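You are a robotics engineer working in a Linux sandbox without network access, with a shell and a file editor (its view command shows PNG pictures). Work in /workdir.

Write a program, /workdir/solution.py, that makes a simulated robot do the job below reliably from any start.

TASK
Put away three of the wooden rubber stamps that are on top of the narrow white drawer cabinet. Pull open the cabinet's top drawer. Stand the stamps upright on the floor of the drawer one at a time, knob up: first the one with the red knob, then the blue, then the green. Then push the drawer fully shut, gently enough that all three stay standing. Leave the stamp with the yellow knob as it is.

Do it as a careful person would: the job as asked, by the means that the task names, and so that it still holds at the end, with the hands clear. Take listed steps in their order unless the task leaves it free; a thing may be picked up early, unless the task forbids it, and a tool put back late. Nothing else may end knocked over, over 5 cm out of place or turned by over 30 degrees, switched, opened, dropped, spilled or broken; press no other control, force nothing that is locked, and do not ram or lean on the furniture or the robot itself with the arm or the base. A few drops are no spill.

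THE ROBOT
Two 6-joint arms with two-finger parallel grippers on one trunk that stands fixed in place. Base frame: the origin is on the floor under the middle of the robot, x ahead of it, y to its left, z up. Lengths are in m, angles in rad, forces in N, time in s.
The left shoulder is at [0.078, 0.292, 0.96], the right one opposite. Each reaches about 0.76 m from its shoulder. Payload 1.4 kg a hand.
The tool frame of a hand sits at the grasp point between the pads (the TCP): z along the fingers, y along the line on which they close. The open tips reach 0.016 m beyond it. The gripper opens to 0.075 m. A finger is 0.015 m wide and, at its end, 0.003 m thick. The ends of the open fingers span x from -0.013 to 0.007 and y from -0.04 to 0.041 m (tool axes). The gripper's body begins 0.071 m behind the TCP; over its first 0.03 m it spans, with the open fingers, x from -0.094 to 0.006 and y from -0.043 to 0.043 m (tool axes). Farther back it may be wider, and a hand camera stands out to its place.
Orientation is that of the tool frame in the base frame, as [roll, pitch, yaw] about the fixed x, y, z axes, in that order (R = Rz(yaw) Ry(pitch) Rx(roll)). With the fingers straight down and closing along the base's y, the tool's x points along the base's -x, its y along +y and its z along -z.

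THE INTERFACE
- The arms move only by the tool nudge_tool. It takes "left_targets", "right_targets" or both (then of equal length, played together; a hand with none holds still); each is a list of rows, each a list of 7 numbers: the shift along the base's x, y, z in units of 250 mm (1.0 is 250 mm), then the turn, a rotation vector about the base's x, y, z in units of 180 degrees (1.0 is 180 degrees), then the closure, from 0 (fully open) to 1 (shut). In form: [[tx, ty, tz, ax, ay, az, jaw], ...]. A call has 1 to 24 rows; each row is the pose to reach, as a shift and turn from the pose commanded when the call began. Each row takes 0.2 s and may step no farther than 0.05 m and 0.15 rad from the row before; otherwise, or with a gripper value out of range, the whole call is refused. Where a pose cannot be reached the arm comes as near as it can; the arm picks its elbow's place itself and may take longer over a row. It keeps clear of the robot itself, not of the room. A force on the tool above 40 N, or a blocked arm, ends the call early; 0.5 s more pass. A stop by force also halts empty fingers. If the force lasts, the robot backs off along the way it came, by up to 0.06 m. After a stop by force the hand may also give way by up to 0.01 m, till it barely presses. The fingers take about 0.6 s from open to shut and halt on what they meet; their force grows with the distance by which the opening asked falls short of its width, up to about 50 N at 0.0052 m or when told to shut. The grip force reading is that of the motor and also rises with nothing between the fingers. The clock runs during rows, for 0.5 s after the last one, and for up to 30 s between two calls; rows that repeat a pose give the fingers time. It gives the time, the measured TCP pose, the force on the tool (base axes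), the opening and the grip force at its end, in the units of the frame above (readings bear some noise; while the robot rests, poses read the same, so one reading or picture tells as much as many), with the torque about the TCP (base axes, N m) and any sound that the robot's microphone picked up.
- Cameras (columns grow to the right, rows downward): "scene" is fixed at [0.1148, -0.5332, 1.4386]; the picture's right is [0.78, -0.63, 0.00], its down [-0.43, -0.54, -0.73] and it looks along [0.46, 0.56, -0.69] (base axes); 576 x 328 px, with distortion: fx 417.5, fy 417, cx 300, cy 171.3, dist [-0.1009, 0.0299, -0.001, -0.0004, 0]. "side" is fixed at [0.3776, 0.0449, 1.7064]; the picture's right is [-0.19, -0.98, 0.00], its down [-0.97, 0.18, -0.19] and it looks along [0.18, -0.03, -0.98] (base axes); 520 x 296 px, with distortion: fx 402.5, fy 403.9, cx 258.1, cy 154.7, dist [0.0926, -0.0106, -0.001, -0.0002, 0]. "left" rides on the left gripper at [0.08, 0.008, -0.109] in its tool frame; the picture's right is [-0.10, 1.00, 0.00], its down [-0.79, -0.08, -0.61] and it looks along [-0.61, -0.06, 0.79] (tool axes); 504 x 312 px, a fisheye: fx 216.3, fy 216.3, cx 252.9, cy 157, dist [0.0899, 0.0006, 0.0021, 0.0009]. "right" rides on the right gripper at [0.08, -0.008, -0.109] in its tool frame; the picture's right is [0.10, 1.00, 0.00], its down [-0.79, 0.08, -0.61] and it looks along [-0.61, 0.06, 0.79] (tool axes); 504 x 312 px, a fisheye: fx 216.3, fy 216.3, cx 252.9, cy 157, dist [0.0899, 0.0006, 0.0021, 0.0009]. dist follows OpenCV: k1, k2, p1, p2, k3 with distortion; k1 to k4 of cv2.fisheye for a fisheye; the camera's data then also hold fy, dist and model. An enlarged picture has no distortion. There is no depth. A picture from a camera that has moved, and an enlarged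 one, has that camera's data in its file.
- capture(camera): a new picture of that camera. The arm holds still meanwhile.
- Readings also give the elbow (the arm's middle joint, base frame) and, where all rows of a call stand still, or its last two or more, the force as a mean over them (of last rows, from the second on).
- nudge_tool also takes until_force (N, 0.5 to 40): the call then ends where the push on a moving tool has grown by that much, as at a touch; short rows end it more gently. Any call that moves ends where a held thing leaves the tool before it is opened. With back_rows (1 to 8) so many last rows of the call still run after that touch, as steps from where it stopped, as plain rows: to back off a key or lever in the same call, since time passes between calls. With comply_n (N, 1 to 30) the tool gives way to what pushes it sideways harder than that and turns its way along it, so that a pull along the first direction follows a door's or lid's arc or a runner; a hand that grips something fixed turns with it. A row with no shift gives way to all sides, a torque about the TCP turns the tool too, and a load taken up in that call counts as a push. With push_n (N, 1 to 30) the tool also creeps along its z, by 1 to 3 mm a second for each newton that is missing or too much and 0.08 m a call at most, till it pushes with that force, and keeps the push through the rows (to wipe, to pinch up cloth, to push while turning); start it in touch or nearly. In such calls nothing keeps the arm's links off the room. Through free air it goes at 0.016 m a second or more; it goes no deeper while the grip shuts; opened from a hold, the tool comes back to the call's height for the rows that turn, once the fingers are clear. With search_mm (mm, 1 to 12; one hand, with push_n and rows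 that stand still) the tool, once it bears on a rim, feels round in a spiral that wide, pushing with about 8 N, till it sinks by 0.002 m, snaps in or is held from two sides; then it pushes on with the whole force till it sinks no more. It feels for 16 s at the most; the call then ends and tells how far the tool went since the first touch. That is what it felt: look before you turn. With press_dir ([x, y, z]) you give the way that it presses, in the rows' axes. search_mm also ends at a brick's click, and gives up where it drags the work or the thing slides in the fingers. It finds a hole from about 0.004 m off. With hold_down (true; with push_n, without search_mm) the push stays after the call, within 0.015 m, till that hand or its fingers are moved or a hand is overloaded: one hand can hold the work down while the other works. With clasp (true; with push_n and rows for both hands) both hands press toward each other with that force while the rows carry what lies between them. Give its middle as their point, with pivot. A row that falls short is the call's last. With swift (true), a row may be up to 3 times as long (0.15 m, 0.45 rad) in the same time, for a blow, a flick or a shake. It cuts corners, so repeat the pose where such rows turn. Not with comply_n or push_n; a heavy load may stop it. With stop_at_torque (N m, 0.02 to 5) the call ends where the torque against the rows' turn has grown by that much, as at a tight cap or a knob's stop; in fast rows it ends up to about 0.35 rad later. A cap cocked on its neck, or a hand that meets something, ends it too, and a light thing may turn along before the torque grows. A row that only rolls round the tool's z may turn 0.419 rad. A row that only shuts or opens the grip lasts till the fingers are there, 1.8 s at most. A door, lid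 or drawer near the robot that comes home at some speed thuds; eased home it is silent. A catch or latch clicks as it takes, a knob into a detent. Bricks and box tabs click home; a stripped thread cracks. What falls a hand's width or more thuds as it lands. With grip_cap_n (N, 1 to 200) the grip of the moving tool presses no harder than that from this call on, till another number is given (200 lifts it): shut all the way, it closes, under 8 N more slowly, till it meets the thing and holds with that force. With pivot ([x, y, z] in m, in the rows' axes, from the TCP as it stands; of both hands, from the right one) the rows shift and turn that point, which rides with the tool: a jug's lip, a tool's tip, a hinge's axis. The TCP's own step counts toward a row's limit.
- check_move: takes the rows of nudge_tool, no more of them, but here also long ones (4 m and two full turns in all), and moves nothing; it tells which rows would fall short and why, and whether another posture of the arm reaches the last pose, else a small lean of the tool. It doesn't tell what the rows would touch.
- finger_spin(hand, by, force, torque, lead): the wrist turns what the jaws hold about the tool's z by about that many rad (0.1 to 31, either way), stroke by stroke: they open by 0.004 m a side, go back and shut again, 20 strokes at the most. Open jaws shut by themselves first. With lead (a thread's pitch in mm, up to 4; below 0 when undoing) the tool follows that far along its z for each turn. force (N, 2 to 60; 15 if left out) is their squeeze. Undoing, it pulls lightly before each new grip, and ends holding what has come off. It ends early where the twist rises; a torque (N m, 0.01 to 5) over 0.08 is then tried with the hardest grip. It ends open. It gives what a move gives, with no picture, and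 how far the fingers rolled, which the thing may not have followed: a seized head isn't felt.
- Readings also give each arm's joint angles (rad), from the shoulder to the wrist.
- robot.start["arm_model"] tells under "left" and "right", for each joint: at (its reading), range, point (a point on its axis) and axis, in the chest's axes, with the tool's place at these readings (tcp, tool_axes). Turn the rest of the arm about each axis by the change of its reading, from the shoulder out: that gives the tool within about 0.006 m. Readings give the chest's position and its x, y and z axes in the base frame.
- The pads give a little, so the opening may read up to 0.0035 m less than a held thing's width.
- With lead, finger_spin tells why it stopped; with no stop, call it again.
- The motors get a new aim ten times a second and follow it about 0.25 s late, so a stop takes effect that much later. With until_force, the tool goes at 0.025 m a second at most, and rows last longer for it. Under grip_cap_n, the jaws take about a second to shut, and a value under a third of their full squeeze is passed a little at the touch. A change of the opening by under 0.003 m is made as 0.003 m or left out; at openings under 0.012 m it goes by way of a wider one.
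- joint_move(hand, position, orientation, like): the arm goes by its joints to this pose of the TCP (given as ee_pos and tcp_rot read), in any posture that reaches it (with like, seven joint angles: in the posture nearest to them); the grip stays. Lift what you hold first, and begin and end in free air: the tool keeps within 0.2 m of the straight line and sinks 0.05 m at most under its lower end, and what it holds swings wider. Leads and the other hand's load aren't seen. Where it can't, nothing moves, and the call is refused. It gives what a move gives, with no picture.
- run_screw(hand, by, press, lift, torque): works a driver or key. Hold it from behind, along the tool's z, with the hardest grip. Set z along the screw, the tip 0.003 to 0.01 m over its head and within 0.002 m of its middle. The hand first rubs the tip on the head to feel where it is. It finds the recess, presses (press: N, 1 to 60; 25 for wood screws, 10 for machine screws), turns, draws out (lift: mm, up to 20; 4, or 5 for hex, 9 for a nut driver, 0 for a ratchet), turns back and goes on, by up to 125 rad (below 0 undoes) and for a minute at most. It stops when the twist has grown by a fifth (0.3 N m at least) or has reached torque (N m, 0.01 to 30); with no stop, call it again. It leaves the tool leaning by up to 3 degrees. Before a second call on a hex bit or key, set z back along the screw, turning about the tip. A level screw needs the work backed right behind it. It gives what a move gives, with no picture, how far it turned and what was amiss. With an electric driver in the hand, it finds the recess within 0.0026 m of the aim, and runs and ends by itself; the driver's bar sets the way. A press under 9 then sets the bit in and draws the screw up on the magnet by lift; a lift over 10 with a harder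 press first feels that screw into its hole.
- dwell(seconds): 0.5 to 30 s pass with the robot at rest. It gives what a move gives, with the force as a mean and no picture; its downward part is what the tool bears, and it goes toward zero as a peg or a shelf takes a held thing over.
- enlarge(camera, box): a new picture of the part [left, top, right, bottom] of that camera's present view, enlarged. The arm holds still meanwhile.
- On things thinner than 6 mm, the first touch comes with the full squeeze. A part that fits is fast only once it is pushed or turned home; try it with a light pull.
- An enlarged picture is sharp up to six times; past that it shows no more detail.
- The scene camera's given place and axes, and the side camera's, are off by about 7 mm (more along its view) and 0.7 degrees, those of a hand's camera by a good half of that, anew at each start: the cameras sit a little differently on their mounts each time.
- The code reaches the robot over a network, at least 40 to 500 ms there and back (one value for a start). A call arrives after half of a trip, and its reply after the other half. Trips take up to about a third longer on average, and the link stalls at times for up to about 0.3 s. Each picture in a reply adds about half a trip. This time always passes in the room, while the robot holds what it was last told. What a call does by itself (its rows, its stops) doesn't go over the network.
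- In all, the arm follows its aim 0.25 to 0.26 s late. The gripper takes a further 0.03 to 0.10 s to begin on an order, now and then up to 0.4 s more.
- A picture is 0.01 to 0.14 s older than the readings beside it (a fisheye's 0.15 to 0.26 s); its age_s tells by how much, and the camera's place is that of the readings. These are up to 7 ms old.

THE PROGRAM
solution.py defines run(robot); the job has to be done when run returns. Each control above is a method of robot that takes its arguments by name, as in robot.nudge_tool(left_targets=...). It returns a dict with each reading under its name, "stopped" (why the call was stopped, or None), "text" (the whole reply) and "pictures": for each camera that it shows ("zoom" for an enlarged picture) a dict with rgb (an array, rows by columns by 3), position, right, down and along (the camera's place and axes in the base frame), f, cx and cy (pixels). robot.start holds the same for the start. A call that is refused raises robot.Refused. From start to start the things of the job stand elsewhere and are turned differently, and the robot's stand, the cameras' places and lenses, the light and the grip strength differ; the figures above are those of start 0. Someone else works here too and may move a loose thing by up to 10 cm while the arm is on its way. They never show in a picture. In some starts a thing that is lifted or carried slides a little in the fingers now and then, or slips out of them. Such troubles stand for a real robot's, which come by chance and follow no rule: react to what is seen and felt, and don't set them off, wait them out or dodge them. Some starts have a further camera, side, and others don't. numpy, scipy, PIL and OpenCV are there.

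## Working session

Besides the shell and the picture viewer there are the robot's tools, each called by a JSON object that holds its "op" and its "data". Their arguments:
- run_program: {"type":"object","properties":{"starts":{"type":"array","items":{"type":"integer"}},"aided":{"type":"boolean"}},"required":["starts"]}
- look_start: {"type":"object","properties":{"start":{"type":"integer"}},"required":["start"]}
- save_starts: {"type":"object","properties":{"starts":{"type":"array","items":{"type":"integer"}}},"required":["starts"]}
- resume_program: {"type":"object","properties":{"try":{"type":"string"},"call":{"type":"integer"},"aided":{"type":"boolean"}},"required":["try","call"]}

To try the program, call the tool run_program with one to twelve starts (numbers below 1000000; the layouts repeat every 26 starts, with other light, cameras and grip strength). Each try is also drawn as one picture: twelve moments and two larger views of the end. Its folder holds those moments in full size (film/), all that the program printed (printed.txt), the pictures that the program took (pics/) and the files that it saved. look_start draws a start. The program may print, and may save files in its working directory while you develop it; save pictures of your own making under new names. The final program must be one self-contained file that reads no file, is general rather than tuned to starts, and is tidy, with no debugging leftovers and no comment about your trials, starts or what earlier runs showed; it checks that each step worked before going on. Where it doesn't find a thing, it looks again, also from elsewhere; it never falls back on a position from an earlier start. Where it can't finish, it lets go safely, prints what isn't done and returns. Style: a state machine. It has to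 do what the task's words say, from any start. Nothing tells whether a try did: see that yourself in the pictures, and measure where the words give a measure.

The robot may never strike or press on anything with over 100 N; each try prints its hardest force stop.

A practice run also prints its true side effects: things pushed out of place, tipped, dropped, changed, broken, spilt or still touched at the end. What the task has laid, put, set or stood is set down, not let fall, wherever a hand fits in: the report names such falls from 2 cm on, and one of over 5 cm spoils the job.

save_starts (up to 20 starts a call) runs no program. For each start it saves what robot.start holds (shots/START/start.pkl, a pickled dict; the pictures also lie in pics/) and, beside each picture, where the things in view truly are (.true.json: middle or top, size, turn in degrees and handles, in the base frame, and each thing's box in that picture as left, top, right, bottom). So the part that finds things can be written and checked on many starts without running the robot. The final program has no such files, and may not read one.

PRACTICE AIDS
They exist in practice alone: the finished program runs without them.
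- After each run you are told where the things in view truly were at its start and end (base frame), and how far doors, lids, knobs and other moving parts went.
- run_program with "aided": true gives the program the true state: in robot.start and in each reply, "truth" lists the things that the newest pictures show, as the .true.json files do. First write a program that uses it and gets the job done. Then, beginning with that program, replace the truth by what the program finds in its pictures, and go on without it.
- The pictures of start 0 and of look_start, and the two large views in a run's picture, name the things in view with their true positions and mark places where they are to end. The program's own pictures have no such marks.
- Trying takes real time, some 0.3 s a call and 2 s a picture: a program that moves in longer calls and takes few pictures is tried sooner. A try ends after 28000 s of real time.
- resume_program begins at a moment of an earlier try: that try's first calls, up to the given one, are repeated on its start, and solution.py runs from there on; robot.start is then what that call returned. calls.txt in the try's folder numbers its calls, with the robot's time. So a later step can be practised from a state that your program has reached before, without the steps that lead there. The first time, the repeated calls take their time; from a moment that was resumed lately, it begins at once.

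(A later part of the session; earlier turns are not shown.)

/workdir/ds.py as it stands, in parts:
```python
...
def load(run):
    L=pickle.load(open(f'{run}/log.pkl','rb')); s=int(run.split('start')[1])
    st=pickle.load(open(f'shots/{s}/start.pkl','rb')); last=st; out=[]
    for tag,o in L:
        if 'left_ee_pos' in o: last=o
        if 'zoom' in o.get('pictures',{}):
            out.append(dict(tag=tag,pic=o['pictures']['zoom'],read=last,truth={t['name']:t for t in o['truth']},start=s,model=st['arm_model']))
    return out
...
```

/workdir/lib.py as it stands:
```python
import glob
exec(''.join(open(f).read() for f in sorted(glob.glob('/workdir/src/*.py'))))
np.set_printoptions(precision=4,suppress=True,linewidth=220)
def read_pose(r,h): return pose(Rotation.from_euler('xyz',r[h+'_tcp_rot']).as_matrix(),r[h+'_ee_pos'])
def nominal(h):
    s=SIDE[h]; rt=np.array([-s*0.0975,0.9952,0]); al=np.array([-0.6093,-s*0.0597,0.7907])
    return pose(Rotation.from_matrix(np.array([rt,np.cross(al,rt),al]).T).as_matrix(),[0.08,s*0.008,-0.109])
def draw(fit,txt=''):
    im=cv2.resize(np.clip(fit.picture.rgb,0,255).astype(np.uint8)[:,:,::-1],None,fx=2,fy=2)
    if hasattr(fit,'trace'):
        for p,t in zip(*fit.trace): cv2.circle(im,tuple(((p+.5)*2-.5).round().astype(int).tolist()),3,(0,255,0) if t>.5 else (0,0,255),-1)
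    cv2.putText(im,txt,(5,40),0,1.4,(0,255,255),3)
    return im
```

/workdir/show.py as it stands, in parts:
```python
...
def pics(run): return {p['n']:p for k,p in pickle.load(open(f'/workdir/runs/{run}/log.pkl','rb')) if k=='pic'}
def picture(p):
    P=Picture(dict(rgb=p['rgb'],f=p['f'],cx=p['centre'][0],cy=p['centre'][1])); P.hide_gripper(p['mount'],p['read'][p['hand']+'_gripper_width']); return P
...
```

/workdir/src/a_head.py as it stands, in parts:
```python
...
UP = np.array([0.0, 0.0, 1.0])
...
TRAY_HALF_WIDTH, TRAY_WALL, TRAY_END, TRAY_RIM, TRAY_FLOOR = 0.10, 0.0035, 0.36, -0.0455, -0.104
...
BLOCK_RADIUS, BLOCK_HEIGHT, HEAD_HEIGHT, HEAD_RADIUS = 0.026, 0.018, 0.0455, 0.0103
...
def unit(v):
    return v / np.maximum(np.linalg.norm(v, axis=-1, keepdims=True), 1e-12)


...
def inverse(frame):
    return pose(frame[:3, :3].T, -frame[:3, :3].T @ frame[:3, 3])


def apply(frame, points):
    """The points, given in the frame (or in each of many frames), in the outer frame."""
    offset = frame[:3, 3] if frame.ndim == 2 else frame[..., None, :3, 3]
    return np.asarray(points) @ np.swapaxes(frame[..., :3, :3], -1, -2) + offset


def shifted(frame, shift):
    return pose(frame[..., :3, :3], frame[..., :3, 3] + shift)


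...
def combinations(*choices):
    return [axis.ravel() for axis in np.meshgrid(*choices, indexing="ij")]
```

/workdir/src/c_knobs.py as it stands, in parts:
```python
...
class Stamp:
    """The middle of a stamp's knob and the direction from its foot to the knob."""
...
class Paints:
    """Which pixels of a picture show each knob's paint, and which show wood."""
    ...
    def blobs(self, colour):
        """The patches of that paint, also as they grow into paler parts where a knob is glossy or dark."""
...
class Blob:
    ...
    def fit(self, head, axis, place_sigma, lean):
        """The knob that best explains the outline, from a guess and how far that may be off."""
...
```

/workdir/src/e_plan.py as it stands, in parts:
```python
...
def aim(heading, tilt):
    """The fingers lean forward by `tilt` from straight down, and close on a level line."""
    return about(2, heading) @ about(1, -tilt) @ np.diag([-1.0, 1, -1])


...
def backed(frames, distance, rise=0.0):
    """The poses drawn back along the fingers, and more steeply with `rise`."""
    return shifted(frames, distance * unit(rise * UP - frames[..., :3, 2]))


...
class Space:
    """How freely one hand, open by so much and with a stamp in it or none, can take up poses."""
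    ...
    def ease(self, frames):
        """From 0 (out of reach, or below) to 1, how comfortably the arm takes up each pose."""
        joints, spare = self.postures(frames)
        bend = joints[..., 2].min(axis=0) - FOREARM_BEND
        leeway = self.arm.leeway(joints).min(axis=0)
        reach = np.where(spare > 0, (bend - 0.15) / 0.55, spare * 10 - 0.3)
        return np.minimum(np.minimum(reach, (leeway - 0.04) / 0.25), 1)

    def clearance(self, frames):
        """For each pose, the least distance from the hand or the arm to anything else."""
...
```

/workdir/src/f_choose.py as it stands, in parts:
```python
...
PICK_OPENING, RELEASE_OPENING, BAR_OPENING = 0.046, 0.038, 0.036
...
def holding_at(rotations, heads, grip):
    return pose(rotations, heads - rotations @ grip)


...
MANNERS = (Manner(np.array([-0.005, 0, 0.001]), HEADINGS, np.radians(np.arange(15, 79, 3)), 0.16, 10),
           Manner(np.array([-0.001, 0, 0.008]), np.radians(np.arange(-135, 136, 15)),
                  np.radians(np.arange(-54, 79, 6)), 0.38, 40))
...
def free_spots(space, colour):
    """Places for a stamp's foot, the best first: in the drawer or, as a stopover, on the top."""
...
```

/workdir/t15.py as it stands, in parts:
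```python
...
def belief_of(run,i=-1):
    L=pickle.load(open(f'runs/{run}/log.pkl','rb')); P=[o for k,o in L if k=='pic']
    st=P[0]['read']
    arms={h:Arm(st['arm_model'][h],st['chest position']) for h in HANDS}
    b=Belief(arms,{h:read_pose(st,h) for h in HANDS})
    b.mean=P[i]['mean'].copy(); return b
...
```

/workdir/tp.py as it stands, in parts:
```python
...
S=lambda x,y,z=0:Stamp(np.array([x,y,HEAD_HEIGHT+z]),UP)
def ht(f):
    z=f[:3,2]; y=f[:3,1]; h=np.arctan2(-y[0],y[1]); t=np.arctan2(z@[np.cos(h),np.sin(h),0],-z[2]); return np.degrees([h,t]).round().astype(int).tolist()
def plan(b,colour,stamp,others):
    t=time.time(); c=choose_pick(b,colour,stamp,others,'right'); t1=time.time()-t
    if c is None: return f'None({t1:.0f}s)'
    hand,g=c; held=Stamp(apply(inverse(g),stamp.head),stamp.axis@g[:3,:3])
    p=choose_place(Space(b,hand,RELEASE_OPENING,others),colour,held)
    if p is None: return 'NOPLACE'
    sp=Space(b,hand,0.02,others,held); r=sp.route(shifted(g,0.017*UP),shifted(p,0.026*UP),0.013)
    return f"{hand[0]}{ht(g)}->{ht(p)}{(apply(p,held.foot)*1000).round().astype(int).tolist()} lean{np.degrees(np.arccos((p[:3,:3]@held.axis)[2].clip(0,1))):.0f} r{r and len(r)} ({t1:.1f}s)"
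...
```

```bash
cd /workdir; export OMP_NUM_THREADS=1; grep -n -B14 -A10 -E "44\.0 -4\.5" runs/017_start104/log.txt | cut -c1-200; sed -n 150,200p runs/017_start130/log.txt | cut -c1-200; python show.py 017_start130:83,88 017_start156:60,64
```

```text
40-   28 t48.6 r n9 d[-185.2 -243.1 81.6] at[-323.6 -305.6 330.0] F[6 0 3] w0.036   
41-   29 t51.9 l n13 d[294.3 -215.4 -174.9] at[-37.1 136.1 162.5] F[-12   4   1] w0.0751 c23  
42-      miss [-1.4 1.3 -2.0] [ 0.2  0.3 -0. ]
43-   30 LOOK l ok=True sup0.83 n260 ch[12.1 8.2 -2.9 -0.3] [ 0.6  1.1 -1.5] slide0.256
44-   seen b:[33.9 3.8 45.4] ax[ 0.   -0.01  1.  ] m0.95 s2.5 g:[53.6 -68.0 45.5] ax[-0. -0.  1.] m0.96 s3.1 r:[85.9 107.7 45.5] ax[-0. -0.  1.] m0.96 s2.4 y:[226.3 -0.3 45.5] ax[0. 0. 1.] m0.95 s4.1
45-== approach red left 
46-   31 t54.1 l n2 d[0.0 0.0 0.0] at[-24.4 143.7 160.0] F[0 0 1] w0.0461 c26  
47-   32 t55.5 l n3 d[30.3 -54.8 -2.5] at[6.0 88.2 158.1] F[-9  4  2] w0.0461 c55  
48-      miss [-2.1 -0.5 -2.0] [ 0.2  0.3 -0.1]
49-   33 t56.9 l n4 d[33.3 28.9 1.3] at[41.3 110.4 163.7] F[0 0 2] w0.0461 c31  
50-      miss [0.6 -3.3 3.7] [-0.1 -0.4 -0. ]
51-   34 t58.1 l n3 d[2.4 1.0 -74.9] at[39.5 114.3 79.4] F[-8  4  6] w0.0461 c8  
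52-      miss [-1.2 0.7 -4.2] [0.2 0.6 0.1]
53-   35 LOOK l ok=True sup0.78 n134 ch[5.6 -1.9 -1.0 0.1] [ 0.6  0.7 -0.3] slide0.256
54:   seen b:[44.0 -4.5 45.9] ax[0.01 0.   1.  ] m0.97 s5.0 r:[88.6 108.0 45.7] ax[-0. -0.  1.] m0.97 s3.1
55-== locate red left 
56-   36 t60.8 l n6 d[-76.6 -18.4 95.5] at[-38.0 101.6 162.8] F[ 6 -2 -3] w0.0461 c61  
57-      miss [-0.1 1.7 -1.7] [ 0.  -0.6 -0. ]
58-   37 t62.0 l n2 d[0.0 0.0 0.0] at[-38.3 101.6 162.6] F[-1  2 -2] w0.0751 c48  
59-   38 LOOK l ok=True sup0.81 n245 ch[0.9 0.6 -2.0 -0.0] [ 0.1 -0.1  0.2] slide0.256
60-   seen b:[33.9 3.5 45.7] ax[ 0.   -0.01  1.  ] m0.97 s2.2 g:[53.8 -68.7 45.5] ax[-0. -0.  1.] m0.98 s2.7 r:[86.6 107.7 45.6] ax[ 0. -0.  1.] m0.96 s2.5 y:[227.0 -1.0 45.5] ax[-0.   -0.01  1.  ] m0
61-== approach red left 
62-   39 t64.2 l n2 d[0.0 0.0 0.0] at[-37.5 102.1 160.8] F[-1  2 -2] w0.0461 c60  
63-   40 t66.1 l n6 d[73.2 17.3 -87.5] at[38.8 114.7 83.7] F[-8  3  5] w0.0461 c7  
64-      miss [-2.7 1.1 0.0] [-0.1  0.4 -0.1]
   81 t137.2 r n2 d[0.0 0.0 0.0] at[-33.2 -87.4 135.9] F[3 1 0] w0.0454 c122  
   82 t139.1 r n5 d[48.1 9.0 -64.2] at[13.1 -78.3 79.8] F[-8 -3  5] w0.0454 c67  
      miss [-0.9 -1.2 -6.9] [-0.5  0.7 -0.1]
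   83 LOOK r ok=True sup0.78 n227 ch[-0.3 2.4 0.7 0.1] [0.3 0.1 0.2] slide0.253
   seen g:[56.3 -65.6 45.4] ax[-0.  0.  1.] m0.97 s3.3
   near [55.2 -66.0 45.6] ax[0. 0. 1.] m0.97 s2.4 exp [55.1 -66.1 45.2]
   84 t140.9 r n3 d[19.5 4.8 -27.5] at[33.1 -69.8 50.9] F[-14  -4   7] w0.0454 c38  
   85 t141.8 r n1 d[6.0 0.0 14.6] at[33.6 -72.5 51.6] F[11  4 -6] w0.0454 c39  
   86 t142.6 r n1 d[1.9 3.5 8.6] at[33.6 -71.8 56.5] F[ 6  3 -4] w0.0454 c44  
      miss [-2.5 -0.6 -3.8] [0.  0.  0.1]
   87 t144.1 r n4 d[9.5 -1.9 -32.9] at[50.4 -69.5 36.6] F[-6 -1  3] w0.0454 c24  
      miss [-1.5 -2.5 -4.8] [-0.3  0.6 -0.2]
   88 LOOK r ok=False sup0.15 n201 ch[0.4 -0.5 0.5 0.0] [-0.1  0.  -0. ] slide0.253
   near None exp [55.1 -66.1 45.2]
   89 t146.2 r n5 d[-29.8 -4.7 60.4] at[7.4 -81.9 77.8] F[ 1  2 -4] w0.0454 c65  
      miss [-6.5 -4.8 -8.9] [-0.7  1.4 -0.3]
== locate green right 
   90 t148.7 r n5 d[-51.0 -6.0 48.0] at[-27.5 -83.1 134.8] F[ 4  2 -1] w0.0454 c120  
      miss [3.7 0.2 -3.2] [-0.2 -0.2  0. ]
   91 t149.9 r n2 d[0.0 0.0 0.0] at[-27.4 -83.1 134.8] F[ 3  0 -1] w0.075 c120  
   92 LOOK r ok=True sup0.95 n303 ch[-1.3 -2.8 -0.8 0.0] [-0.1 -0.2 -0.1] slide0.253
   seen b:[-58.1 -1.1 -58.4] ax[0. 0. 1.] m0.98 s1.7 g:[55.0 -66.3 45.2] ax[-0. -0.  1.] m0.97 s2.3 r:[-55.4 59.8 -58.2] ax[0. 0. 1.] m0.91 s2.0 y:[227.8 0.8 45.3] ax[ 0.   -0.01  1.  ] m0.89 s4.4
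== approach green right 
   93 t154.4 r n2 d[0.0 0.0 0.0] at[-31.4 -85.2 131.2] F[ 4  2 -1] w0.0449 c118  
   94 t156.3 r n6 d[45.4 5.5 -67.2] at[7.4 -78.4 79.7] F[-3 -2  4] w0.0449 c68  
      miss [-2.3 0.0 -1.9] [-0.1  1.   0. ]
   95 LOOK r ok=True sup0.76 n204 ch[-0.4 2.8 -0.6 0.0] [0.2 0.2 0.1] slide0.254
   seen g:[56.5 -65.6 45.8] ax[-0. -0.  1.] m0.95 s3.5
   near [55.0 -66.1 45.9] ax[0. 0. 1.] m0.97 s2.3 exp [55.0 -66.3 45.2]
   96 t158.1 r n3 d[24.1 5.0 -23.7] at[35.8 -70.0 60.8] F[-10  -4   6] w0.0449 c50  
      miss [1.2 1.8 3.0] [ 0.  -0.5  0.1]
   97 t159.6 r n4 d[15.0 3.1 -19.3] at[53.5 -68.0 41.9] F[-5 -1  3] w0.0449 c31  
      miss [1.1 -0.9 1.0] [ 0.1 -0.4 -0.2]
   98 LOOK r ok=True sup0.73 n172 ch[-3.5 -1.6 0.4 -0.2] [-0.  -0.1 -0. ] slide0.253
   near [55.3 -67.1 45.3] ax[0. 0. 1.] m0.97 s2.3 exp [55.0 -66.3 45.2]
== grasp green right 
   99 t162.7 r n2 d[0.0 0.0 0.0] at[50.2 -69.6 41.8] F[-4 -1  3] w0.0199 c31 {'grip_cap_n': 18} 
   100 t164.0 r n3 d[6.4 2.2 31.6] at[49.8 -69.9 56.1] F[11  4 -8] w0.0199 c45  
      miss [-0.5 -0.3 -2.7] [ 0.   0.  -0.1]
== carry green right 
   101 t167.1 r n11 d[-160.0 7.1 -1.6] at[-113.2 -64.4 54.6] F[ 3  0 -4] w0.0199 c40  
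      miss [1.2 -1.1 -1.5] [ 0.2  0.8 -0.2]
   102 t168.9 r n6 d[-6.6 -2.4 -101.8] at[-115.8 -64.7 -35.4] F[-2 -2  4] w0.0199 c14  
      miss [-1.4 -1.4 0.6] [-0.3 -0.1  0.1]
== set_down green right 
   103 LOOK r ok=True sup0.80 n127 ch[-0.4 -1.9 -2.3 -0.1] [ 0.  -0.2 -0.1] slide0.253
   104 t170.4 r n2 d[0.9 3.0 -12.1] at[-112.4 -62.5 -46.5] F[-2 -2  3] w0.0199 c4  
      miss [1.9 0.9 2.6] [ 0.  -0.9  0.2]
   105 t172.4 r n7 d[-1.5 -2.6 -18.4] at[-103.6 -59.4 -50.4] F[-3  0  7] w0.0199 c1  
      miss [10.8 4.0 14.7] [ 0.8 -2.6  0.2]
   106 t173.7 r n3 d[2.4 0.9 -2.2] at[-99.4 -57.2 -50.7] F[-4  0  6] w0.0199 c3  
```

View /workdir/v/s.png

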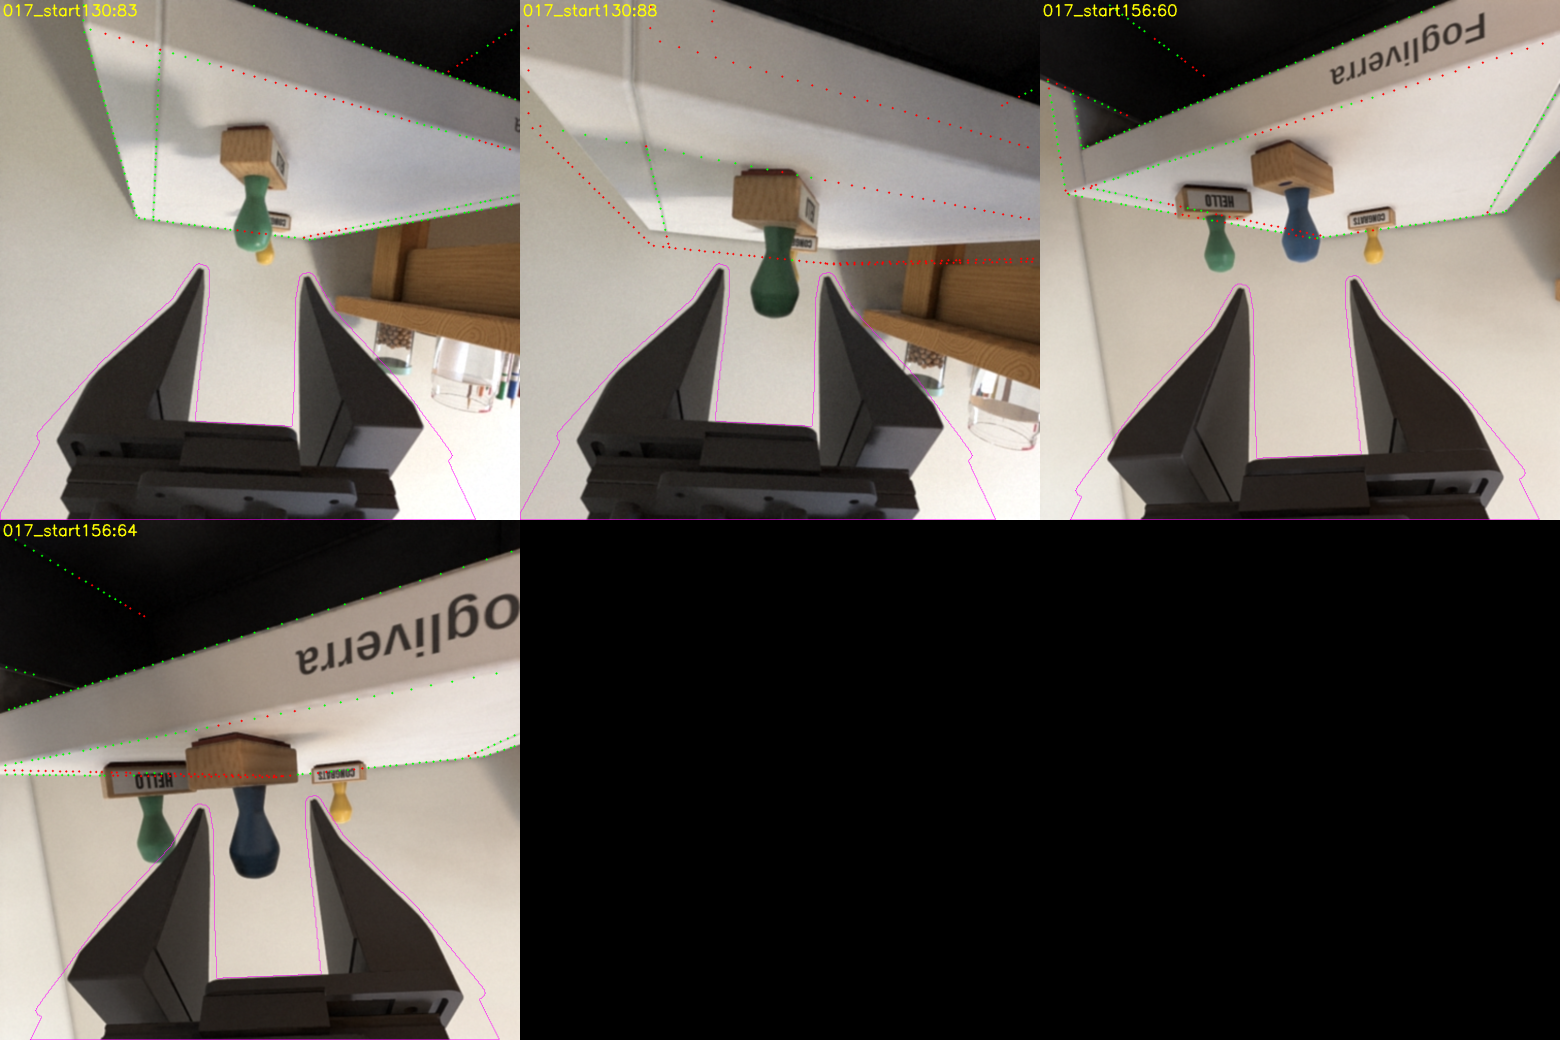

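```bash
cd /workdir; export OMP_NUM_THREADS=1; sed -n 200,225p runs/017_start130/log.txt | cut -c1-200; grep -h -A8 "== set_down" runs/017_start1[35]*/log.txt | cut -c1-140 | grep -v "^--"; python show.py 017_start130:95,98,103
```

```text
   106 t173.7 r n3 d[2.4 0.9 -2.2] at[-99.4 -57.2 -50.7] F[-4  0  6] w0.0199 c3  
      miss [4.2 2.2 3.7] [ 0.2 -0.7  0. ]
== back_off green right 
   107 t174.9 r n2 d[0.0 0.0 0.0] at[-100.4 -52.9 -49.8] F[-3  1  6] w0.0378 c0  
   108 t176.4 r n4 d[9.9 3.6 48.6] at[-103.7 -58.2 -26.1] F[ 1  1 -5] w0.0379 c21  
      miss [-3.3 -5.3 -11.3] [-0.8  1.7 -0.9]
== locate green right 
   109 t177.7 r n3 d[-0.9 -0.3 72.2] at[-104.8 -58.8 47.5] F[ 2  1 -5] w0.0379 c33  
      miss [-1.1 -0.6 -0.5] [-0.2  0.4 -0.2]
   110 t180.6 r n10 d[-70.9 -16.7 1.0] at[-164.9 -68.8 43.5] F[-7 -5  4] w0.0379 c74  
      miss [-1.5 -2.5 -4.4] [-0.6  1.2 -0.4]
   111 t181.9 r n2 d[0.0 0.0 0.0] at[-165.1 -68.6 43.7] F[-2 -2  1] w0.0749 c73  
   112 LOOK r ok=True sup0.88 n267 ch[3.9 0.5 -0.6 -2.4] [ 0.1 -0.2 -0.1] slide0.251
   seen b:[-52.3 -0.4 -58.2] ax[ 0. -0.  1.] m0.85 s2.5 g:[-89.1 -51.2 -58.5] ax[-0.01 -0.    1.  ] m0.87 s2.0 r:[-51.9 60.9 -58.4] ax[-0.02  0.02  1.  ] m0.95 s2.7
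== check_stamps None right 
== take_handle None right Haul(hand='right', lean=np.float64(0.5061454830783556), pitches=[np.float64(0.7853981633974483), np.float64(0.5235987755982988)], width=np.float64(0.2700000000000001))
   113 t186.0 r n2 d[0.0 0.0 0.0] at[-161.0 -68.2 43.1] F[-2 -1  2] w0.0358 c74  
   114 t189.8 r n15 d[-143.8 64.7 -9.9] at[-313.1 -2.2 38.2] F[1 2 1] w0.0358 c21  
      miss [-6.7 -2.2 -4.9] [-0.7  0.7 -0.3]
   115 t190.9 r n2 d[6.2 1.9 -44.8] at[-309.2 -1.1 -7.8] F[-2  1  4] w0.0358 c22  
      miss [-2.8 -1.1 -5.7] [-0.5  0.2 -0. ]
   116 LOOK r ok=True sup0.85 n152 ch[-3.5 -1.4 0.2 -0.1] [-0.2  0.1  0.1] slide0.251
   117 t192.6 r n3 d[3.7 -0.2 -38.8] at[-307.7 -2.7 -45.4] F[0 0 4] w0.0358 c27  
      miss [-1.4 -2.7 -5.4] [-0.3  0.3  0.2]
   118 LOOK r ok=True sup0.93 n111 ch[-0.4 -0.1 -0.5 -0.0] [-0.1 -0.1 -0.1] slide0.251
   119 t193.8 r n1 d[-0.2 -2.5 -6.6] at[-307.6 -2.7 -51.9] F[0 0 3] w0.0358 c29  
== set_down red left 
   45 LOOK l ok=True sup0.85 n136 ch[2.5 1.9 -0.7 -0.1] [ 0.4 -0.1 -0.2] slide0.253
   46 t77.5 l n3 d[-2.1 -5.7 -15.8] at[-56.3 61.9 -46.0] F[-5  4  5] w0.0195 c21  
      miss [0.6 0.8 0.3] [ 0.3 -0.2 -0.1]
   47 t79.4 l n6 d[-0.8 -0.8 -17.2] at[-54.5 59.1 -60.0] F[-5  5  5] w0.0195 c9  
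      miss [2.4 -2.0 2.4] [-0.6 -0.6  0.3]
== back_off red left 
   48 t80.7 l n2 d[0.0 0.0 0.0] at[-54.6 58.8 -61.2] F[-4  3  5] w0.0384 c8  
   49 t82.2 l n4 d[4.6 -3.4 45.6] at[-58.7 62.3 -31.3] F[ 7 -4 -7] w0.0384 c14  
== set_down blue left 
   68 LOOK l ok=True sup0.62 n171 ch[2.7 3.3 -0.3 -0.0] [ 0.3 -0.2  0.1] slide0.253
   69 t113.2 l n4 d[-2.6 -5.3 -17.9] at[-57.2 -0.4 -44.0] F[-6  4  5] w0.0197 c24  
      miss [1.9 -0.1 0.9] [ 0.  -0.2  0.1]
   70 t115.6 l n6 d[-0.4 -1.0 -16.1] at[-56.9 -3.6 -59.3] F[-2  1  2] w0.0197 c16  
      miss [2.2 -3.2 1.7] [-0.4 -0.3  0. ]
== back_off blue left 
   71 t116.9 l n2 d[0.0 0.0 0.0] at[-57.2 -4.1 -59.4] F[-1  2  4] w0.0377 c16  
   72 t118.3 l n4 d[5.4 -4.0 47.3] at[-58.6 -4.1 -26.4] F[ 5 -3 -4] w0.0377 c23  
== set_down green right 
   103 LOOK r ok=True sup0.80 n127 ch[-0.4 -1.9 -2.3 -0.1] [ 0.  -0.2 -0.1] slide0.253
   104 t170.4 r n2 d[0.9 3.0 -12.1] at[-112.4 -62.5 -46.5] F[-2 -2  3] w0.0199 c4  
      miss [1.9 0.9 2.6] [ 0.  -0.9  0.2]
   105 t172.4 r n7 d[-1.5 -2.6 -18.4] at[-103.6 -59.4 -50.4] F[-3  0  7] w0.0199 c1  
      miss [10.8 4.0 14.7] [ 0.8 -2.6  0.2]
   106 t173.7 r n3 d[2.4 0.9 -2.2] at[-99.4 -57.2 -50.7] F[-4  0  6] w0.0199 c3  
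      miss [4.2 2.2 3.7] [ 0.2 -0.7  0. ]
== back_off green right 
== set_down red left 
   47 LOOK l ok=True sup0.86 n138 ch[2.6 3.4 -0.0 -0.1] [ 0.5 -0.1 -0.2] slide0.255
   48 t83.3 l n4 d[-3.8 -3.1 -21.5] at[-56.9 60.1 -43.9] F[-4  4  5] w0.0197 c23  
      miss [-0.9 -0.8 1.2] [-0.1 -0.3  0. ]
   49 t85.2 l n6 d[1.7 2.3 -17.3] at[-54.8 59.4 -59.3] F[-5  4  5] w0.0197 c9  
      miss [1.2 -1.4 1.8] [-0.1 -0.  -0. ]
== back_off red left 
   50 t86.6 l n2 d[0.0 0.0 0.0] at[-55.0 58.7 -59.3] F[-4  4  5] w0.0377 c9  
   51 t88.1 l n4 d[7.1 -5.3 49.7] at[-54.2 57.8 -26.1] F[ 9 -5 -9] w0.0377 c20  
== set_down blue left 
   82 LOOK l ok=True sup0.68 n162 ch[1.7 3.4 -0.8 -0.0] [ 0.2 -0.1  0.1] slide0.255
   83 t138.1 l n3 d[1.8 -6.5 -14.4] at[-58.6 -4.6 -45.8] F[-5  5  6] w0.0192 c25  
   84 t139.2 l n2 d[0.6 4.2 0.5] at[-57.2 -3.0 -45.9] F[ 2 -2  0] w0.0192 c26  
   85 t140.6 l n2 d[0.7 0.0 5.2] at[-61.3 -0.4 -50.4] F[ 7 -6 -9] w0.0192 c23  
      miss [0.2 -1.0 -0.2] [ 0.1 -0.  -0.5]
   86 t142.6 l n6 d[-5.9 5.5 -29.2] at[-61.0 -0.7 -66.1] F[-1  1  2] w0.0192 c12  
      miss [0.5 -1.2 0.1] [ 0.1 -0.  -0.2]
== back_off blue left 
== set_down green right 
   110 LOOK r ok=True sup0.70 n96 ch[2.0 0.9 -2.8 -0.4] [ 0.1 -0.1 -0. ] slide0.255
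   111 t185.4 r n3 d[-3.8 -1.1 -13.9] at[-110.9 -59.7 -50.3] F[-3 -1  6] w0.0197 c2  
      miss [0.0 1.2 2.2] [ 0.2 -0.1  0.2]
   112 t187.5 r n7 d[0.3 -3.6 -18.2] at[-99.5 -56.0 -52.1] F[-4 -1  8] w0.0197 c4  
      miss [11.5 4.8 16.4] [ 1.2 -3.1  0.6]
   113 t188.8 r n3 d[1.8 0.6 -2.7] at[-97.0 -55.3 -51.9] F[-4 -1  8] w0.0197 c4  
      miss [2.4 0.8 4.2] [ 0.1 -0.8  0.3]
== back_off green right 
```

View /workdir/v/s.png

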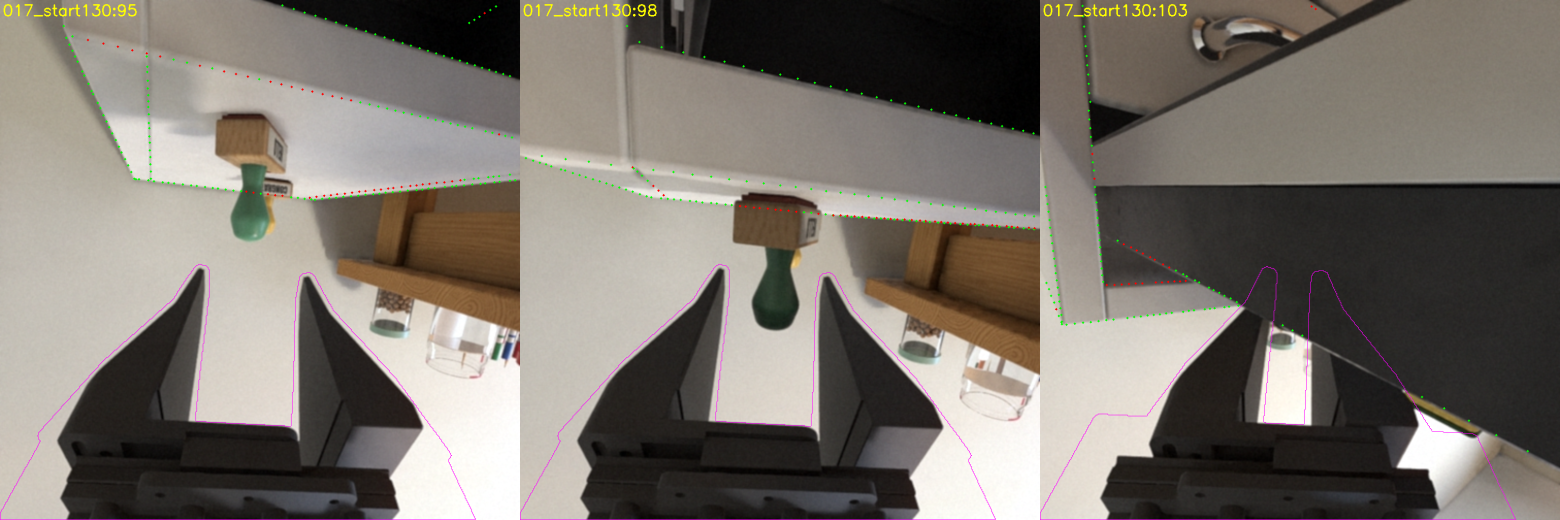

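```bash
cd /workdir; cat t15.py lib.py tp.py | head -90
```

```text
from show import *
def belief_of(run,i=-1):
    L=pickle.load(open(f'runs/{run}/log.pkl','rb')); P=[o for k,o in L if k=='pic']
    st=P[0]['read']
    arms={h:Arm(st['arm_model'][h],st['chest position']) for h in HANDS}
    b=Belief(arms,{h:read_pose(st,h) for h in HANDS})
    b.mean=P[i]['mean'].copy(); return b
if __name__=='__main__':
  S=lambda x,y:Stamp(np.array([x,y,HEAD_HEIGHT]),UP)
  for run in ['016_start104','013_start0']:
    b=belief_of(run,7); print(run,b.mean[:5],np.degrees(b.mean[5:11]),np.degrees(b.mean[23:29]))
    red=S(0.087,0.108); others=[S(0.035,0.005),S(0.055,-0.067),S(0.227,0)]
    for hand in HANDS:
        tilt,heading=combinations(TILTS,HEADINGS)
        fr=holding_at(aim(heading,tilt),red.head); paths=np.stack([fr,backed(fr,0.03,0.5),backed(fr,0.06,0.5)],axis=1)
        sp=Space(b,hand,PICK_OPENING,others); e=sp.ease(paths).min(1); c=sp.clearance(paths).min(1)
        print(hand,'best ease',e.max())
        for i in np.argsort(-np.minimum(e,c*50))[:6]: print('   ',np.degrees([tilt[i],heading[i]]),e[i].round(2),(c[i]*1000).round(1),np.degrees(sp.postures(fr[i])[0]).round(0).tolist(),sp.postures(fr[i])[1].round(3))
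import glob
exec(''.join(open(f).read() for f in sorted(glob.glob('/workdir/src/*.py'))))
np.set_printoptions(precision=4,suppress=True,linewidth=220)
def read_pose(r,h): return pose(Rotation.from_euler('xyz',r[h+'_tcp_rot']).as_matrix(),r[h+'_ee_pos'])
def nominal(h):
    s=SIDE[h]; rt=np.array([-s*0.0975,0.9952,0]); al=np.array([-0.6093,-s*0.0597,0.7907])
    return pose(Rotation.from_matrix(np.array([rt,np.cross(al,rt),al]).T).as_matrix(),[0.08,s*0.008,-0.109])
def draw(fit,txt=''):
    im=cv2.resize(np.clip(fit.picture.rgb,0,255).astype(np.uint8)[:,:,::-1],None,fx=2,fy=2)
    if hasattr(fit,'trace'):
        for p,t in zip(*fit.trace): cv2.circle(im,tuple(((p+.5)*2-.5).round().astype(int).tolist()),3,(0,255,0) if t>.5 else (0,0,255),-1)
    cv2.putText(im,txt,(5,40),0,1.4,(0,255,255),3)
    return im
from t15 import *
import time
S=lambda x,y,z=0:Stamp(np.array([x,y,HEAD_HEIGHT+z]),UP)
def ht(f):
    z=f[:3,2]; y=f[:3,1]; h=np.arctan2(-y[0],y[1]); t=np.arctan2(z@[np.cos(h),np.sin(h),0],-z[2]); return np.degrees([h,t]).round().astype(int).tolist()
def plan(b,colour,stamp,others):
    t=time.time(); c=choose_pick(b,colour,stamp,others,'right'); t1=time.time()-t
    if c is None: return f'None({t1:.0f}s)'
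    hand,g=c; held=Stamp(apply(inverse(g),stamp.head),stamp.axis@g[:3,:3])
    p=choose_place(Space(b,hand,RELEASE_OPENING,others),colour,held)
    if p is None: return 'NOPLACE'
    sp=Space(b,hand,0.02,others,held); r=sp.route(shifted(g,0.017*UP),shifted(p,0.026*UP),0.013)
    return f"{hand[0]}{ht(g)}->{ht(p)}{(apply(p,held.foot)*1000).round().astype(int).tolist()} lean{np.degrees(np.arccos((p[:3,:3]@held.axis)[2].clip(0,1))):.0f} r{r and len(r)} ({t1:.1f}s)"
if __name__=='__main__':
    for run in ['016_start104','013_start0']:
        b=belief_of(run,7)
        print(plan(b,'red',S(0.087,0.108),[S(0.035,0.005),S(0.055,-0.067),S(0.227,0)]))
        print(plan(b,'blue',S(0.035,0.005),[S(-0.046,0.06,TRAY_FLOOR),S(0.055,-0.067),S(0.227,0)]))
    for run in ['015_start19','015_start22']:
      b=belief_of(run,-5)
      for p in ([0.05,0.05,0.0103],[-0.06,0.0,TRAY_FLOOR+0.0103]):
        for az in range(0,360,45):
            ax=about(2,np.radians(az))[:,0]
            print(run,p[:2],az,plan(b,'red',Stamp(np.array(p)+0.015*ax,ax),[S(0.055,-0.067),S(0.17,0)]))
```

```bash
cd /workdir; export OMP_NUM_THREADS=1; cat > t16.py <<'EOF'
from tp import *
run='017_start130'
L=pickle.load(open(f'runs/{run}/log.pkl','rb')); P=[o for k,o in L if k=='pic']; idx={p['n']:i for i,p in enumerate(P)}
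b=belief_of(run,idx[98]); print(b.mean[:5])
for n in (88,98,103): print(n,ht(P[idx[n]]['pose']))
others=[S(-0.058,-0.001,TRAY_FLOOR),S(-0.055,0.06,TRAY_FLOOR),S(0.227,0)]
g=S(0.055,-0.066)
print(plan(b,'green',g,others))
m=MANNERS[0]
tilt,heading=combinations(m.tilts,m.headings); fr=holding_at(aim(heading,tilt),g.head,m.grip)
sp=Space(b,'right',PICK_OPENING,others)
paths=np.stack([fr,backed(fr,.03,.5),backed(fr,.06,.5)],axis=1)
e=sp.ease(paths).min(1).reshape(len(m.tilts),-1); c=sp.clearance(paths).min(1).reshape(len(m.tilts),-1)
print('pick ease'); print(np.degrees(m.headings).round())
for t,r,cc in zip(m.tilts,e,c):
    if r.max()>0: print(round(np.degrees(t)),r.round(2)[4:], (cc[8:14]*1000).round())
sp=Space(b,'right',RELEASE_OPENING,others)
feet,lik=free_spots(sp,'green'); print(np.c_[feet,lik][:14])
for t in (42,48,54,60,66):
  for f in feet[:5]:
    fr=holding_at(aim(m.headings,np.radians(t)+0*m.headings),f+HEAD_HEIGHT*UP,m.grip); paths=np.stack([fr,shifted(fr,0.04*UP)],axis=1)
    print(t,f[:2],'e',sp.ease(paths).min(1)[6:15].round(2),'c',(1000*sp.clearance(paths).min(1)[6:15]).round())
EOF
python t16.py
```

```text
[ 0.6551 -0.0075  0.6205  0.0275  0.2535]
88 [15, 59]
98 [15, 69]
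103 [38, 70]
r[15, 69]->[45, 69][-110, -60, -104] lean0 r2 (0.7s)
pick ease
[-60. -53. -45. -38. -30. -22. -15.  -7.   0.   7.  15.  22.  30.  38.  45.  53.  60.]
57 [-0.75 -0.59 -0.46 -0.36 -0.13  0.2   0.29  0.28  0.14 -0.31 -0.39 -0.5  -0.64] [29. 29. 29. 29. 29. 29.]
60 [-0.71 -0.55 -0.42 -0.31  0.22  0.41  0.49  0.47  0.37  0.12 -0.34 -0.45 -0.59] [29. 29. 29. 29. 29. 29.]
63 [-0.67 -0.5  -0.37  0.05  0.4   0.55  0.62  0.61  0.52  0.32 -0.23 -0.41 -0.55] [29. 29. 29. 29. 29. 29.]
66 [-0.63 -0.47 -0.34  0.23  0.51  0.66  0.72  0.7   0.62  0.45  0.09 -0.38 -0.52] [30. 30. 30. 30. 30. 30.]
69 [-0.61 -0.45 -0.31  0.34  0.59  0.72  0.78  0.77  0.69  0.53  0.22 -0.35 -0.49] [30. 30. 30. 30. 30. 30.]
72 [-0.59 -0.43 -0.26  0.39  0.64  0.77  0.82  0.81  0.74  0.58  0.29 -0.33 -0.47] [31. 24. 24. 29. 31. 31.]
75 [-0.58 -0.42 -0.16  0.42  0.65  0.78  0.84  0.83  0.75  0.6   0.31 -0.33 -0.47] [25. 17. 16. 22. 31. 31.]
78 [-0.58 -0.43 -0.23  0.4   0.65  0.78  0.84  0.83  0.75  0.59  0.3  -0.33 -0.47] [20. 10.  9. 16. 27. 29.]
[[-0.11   -0.06   -0.104   0.18  ]
 [-0.08   -0.06   -0.104   0.1389]
 [-0.14   -0.06   -0.104   0.12  ]
 [-0.046  -0.06   -0.104   0.1149]
 [-0.17   -0.06   -0.104   0.06  ]
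 [-0.06   -0.06   -0.104   0.0478]
 [-0.14   -0.03   -0.104  -0.33  ]
 [-0.17   -0.03   -0.104  -0.39  ]
 [-0.11   -0.03   -0.104  -0.4853]
 [-0.14    0.     -0.104  -0.78  ]
 [-0.17    0.     -0.104  -0.84  ]
 [-0.14    0.03   -0.104  -1.23  ]
 [-0.17    0.03   -0.104  -1.29  ]
 [-0.11    0.03   -0.104  -1.352 ]]
42 [-0.11 -0.06] e [1. 1. 1. 1. 1. 1. 1. 1. 1.] c [-20. -17. -17. -19. -24. -11.   4.   4.   4.]
42 [-0.08 -0.06] e [1. 1. 1. 1. 1. 1. 1. 1. 1.] c [-4. -7. -7. -5. -5.  3.  4.  4.  4.]
42 [-0.14 -0.06] e [1. 1. 1. 1. 1. 1. 1. 1. 1.] c [6. 9. 6. 4. 3. 0. 4. 4. 4.]
42 [-0.046 -0.06 ] e [0.31 0.57 0.73 0.83 0.88 0.89 0.87 0.8  0.68] c [11. 10.  6.  1. -5.  3.  4.  4.  4.]
42 [-0.17 -0.06] e [1. 1. 1. 1. 1. 1. 1. 1. 1.] c [ 8. 10.  6.  4.  3.  3.  4.  4.  4.]
48 [-0.11 -0.06] e [1. 1. 1. 1. 1. 1. 1. 1. 1.] c [-18. -15. -15. -17. -22. -10.   2.   3.   3.]
48 [-0.08 -0.06] e [1. 1. 1. 1. 1. 1. 1. 1. 1.] c [ -6.  -9.  -9.  -7. -16.   1.   2.   3.   3.]
48 [-0.14 -0.06] e [1. 1. 1. 1. 1. 1. 1. 1. 1.] c [ 3.  4.  5.  1.  0. -0.  1.  3.  3.]
48 [-0.046 -0.06 ] e [0.64 0.85 0.99 1.   1.   1.   1.   1.   0.94] c [ 10.   9.   5.  -5. -16.   1.   2.   3.   3.]
48 [-0.17 -0.06] e [1. 1. 1. 1. 1. 1. 1. 1. 1.] c [1. 4. 5. 1. 0. 1. 1. 1. 1.]
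54 [-0.11 -0.06] e [1. 1. 1. 1. 1. 1. 1. 1. 1.] c [-18. -19. -17. -19. -22. -10.   3.   4.   4.]
54 [-0.08 -0.06] e [1. 1. 1. 1. 1. 1. 1. 1. 1.] c [ -6.  -9.  -9.  -7. -16.   0.   3.   4.   4.]
54 [-0.14 -0.06] e [1. 1. 1. 1. 1. 1. 1. 1. 1.] c [-3. -0.  1. -0. -3. -9. -3.  4.  4.]
54 [-0.046 -0.06 ] e [0.82 1.   1.   1.   1.   1.   1.   1.   1.  ] c [  9.   8.   5.  -5. -16.   0.   3.   4.   4.]
54 [-0.17 -0.06] e [1. 1. 1. 1. 1. 1. 1. 1. 1.] c [-4.  0.  0.  0. -4. -5. -5. -5. -5.]
60 [-0.11 -0.06] e [1. 1. 1. 1. 1. 1. 1. 1. 1.] c [-19. -17. -16. -18. -23. -11.   1.   1.   3.]
60 [-0.08 -0.06] e [1. 1. 1. 1. 1. 1. 1. 1. 1.] c [ -5.  -8.  -8.  -6. -16.  -1.   1.   1.   3.]
60 [-0.14 -0.06] e [1. 1. 1. 1. 1. 1. 1. 1. 1.] c [-6. -5. -4. -5. -6. -6. -5.  1.  3.]
60 [-0.046 -0.06 ] e [0.92 1.   1.   1.   1.   1.   1.   1.   1.  ] c [  8.   6.   1.  -5. -16.  -1.   1.   1.   3.]
60 [-0.17 -0.06] e [1. 1. 1. 1. 1. 1. 1. 1. 1.] c [-7. -7. -7. -7. -7. -8. -7. -7. -7.]
66 [-0.11 -0.06] e [1. 1. 1. 1. 1. 1. 1. 1. 1.] c [-22. -19. -19. -21. -26. -12.  -1.   1.   3.]
66 [-0.08 -0.06] e [1. 1. 1. 1. 1. 1. 1. 1. 1.] c [ -8.  -8.  -8.  -8. -17.  -4.  -1.   1.   3.]
66 [-0.14 -0.06] e [1.   1.   1.   1.   0.91 0.82 0.84 0.96 1.  ] c [ -7.  -6.  -6.  -6.  -7. -12.  -6.  -6.  -6.]
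66 [-0.046 -0.06 ] e [0.87 0.98 1.   1.   1.   1.   1.   1.   1.  ] c [ -8.  -8.  -8.  -8. -17.  -4.  -1.   1.   3.]
66 [-0.17 -0.06] e [1.   1.   1.   0.73 0.51 0.4  0.4  0.5  0.72] c [-14. -14. -14. -14. -14. -14. -14. -14. -14.]
```

```bash
cd /workdir; export OMP_NUM_THREADS=1; cat t8.py; cat > t17.py <<'EOF'
from show import *
p=pics('017_start156')[64]; P=picture(p); pa=Paints(P,p['pose']@p['mount'])
exp=Stamp(np.array([34.3,4.5,45.4])/1000,UP)
for b in pa.blobs('blue'):
    s=b.fit(exp.head,exp.axis,0.003,0.03); print(len(b.rim),b.towards@unit(exp.head-b.eye),s.head*1000,s.axis,s.match)
print(apply(inverse(p['pose']),exp.head))
print(p['read'].keys())
EOF
python t17.py
```

```text
from show import *
def knobview(run,n,colour,slide=None):
    p=pics(run)[n]; P=picture(p); pa=Paints(P,p['pose']@p['mount']); bl=pa.blobs(colour)
    s=resting_stamp(bl,p['mean'][4])
    im=np.clip(255*(p['rgb'][:,:,::-1]/255)**0.7,0,255).astype(np.uint8); im=cv2.resize(im,None,fx=4,fy=4,interpolation=cv2.INTER_CUBIC)
    for b,c in zip(bl,[(0,0,255),(0,255,255),(255,0,255)]*5):
        for q in b.rim: cv2.circle(im,tuple((q*4+2).tolist()),1,c,-1)
    if s is None: c=bl[0].rim.mean(0)
    else:
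        c=pa.pixels(s.head)
        for prof in (STEM_RINGS,HEAD_RINGS): cv2.polylines(im,[cv2.convexHull((pa.pixels(rings(prof,s.head,s.axis))*4+2).astype(np.int32))],True,(255,255,255),1)
        print(run,n,colour,s, 'block',pa.block_seen(s.head,s.axis))
    x,y=(c*4).astype(int); im=cv2.copyMakeBorder(im,200,200,200,200,0)
    return im[y:y+400,x:x+400]
if __name__=='__main__':
    cv2.imwrite('v/s.png',tile([knobview(a.split(':')[0],int(a.split(':')[1]),a.split(':')[2]) for a in sys.argv[1:]],4,400))
63 0.9994343909296083 [36.9911  7.7006 43.1719] [-0.0036  0.      1.    ] 0.21130352971455918
51 0.9966298175354885 [36.2237  8.998  49.3504] [-0.0006 -0.0023  1.    ] 0.1292061907139291
113 0.9989049426657058 [38.1481  3.3464 45.2923] [-0.0144 -0.0215  0.9997] 0.6750788643533123
[-0.0077 -0.0024 -0.0014]
dict_keys(['stopped', 'text', 'time_s', 'left_ee_pos', 'left_tcp_rot', 'left_wrist_force', 'left_ft_torque', 'left_gripper_width', 'left_finger_force', 'left_joint angles', 'left_elbow', 'right_ee_pos', 'right_tcp_rot', 'right_wrist_force', 'right_ft_torque', 'right_gripper_width', 'right_finger_force', 'right_joint angles', 'right_elbow', "left joints allow a turn about the tool's z of", 'chest position', 'chest axes', 'pictures'])
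```

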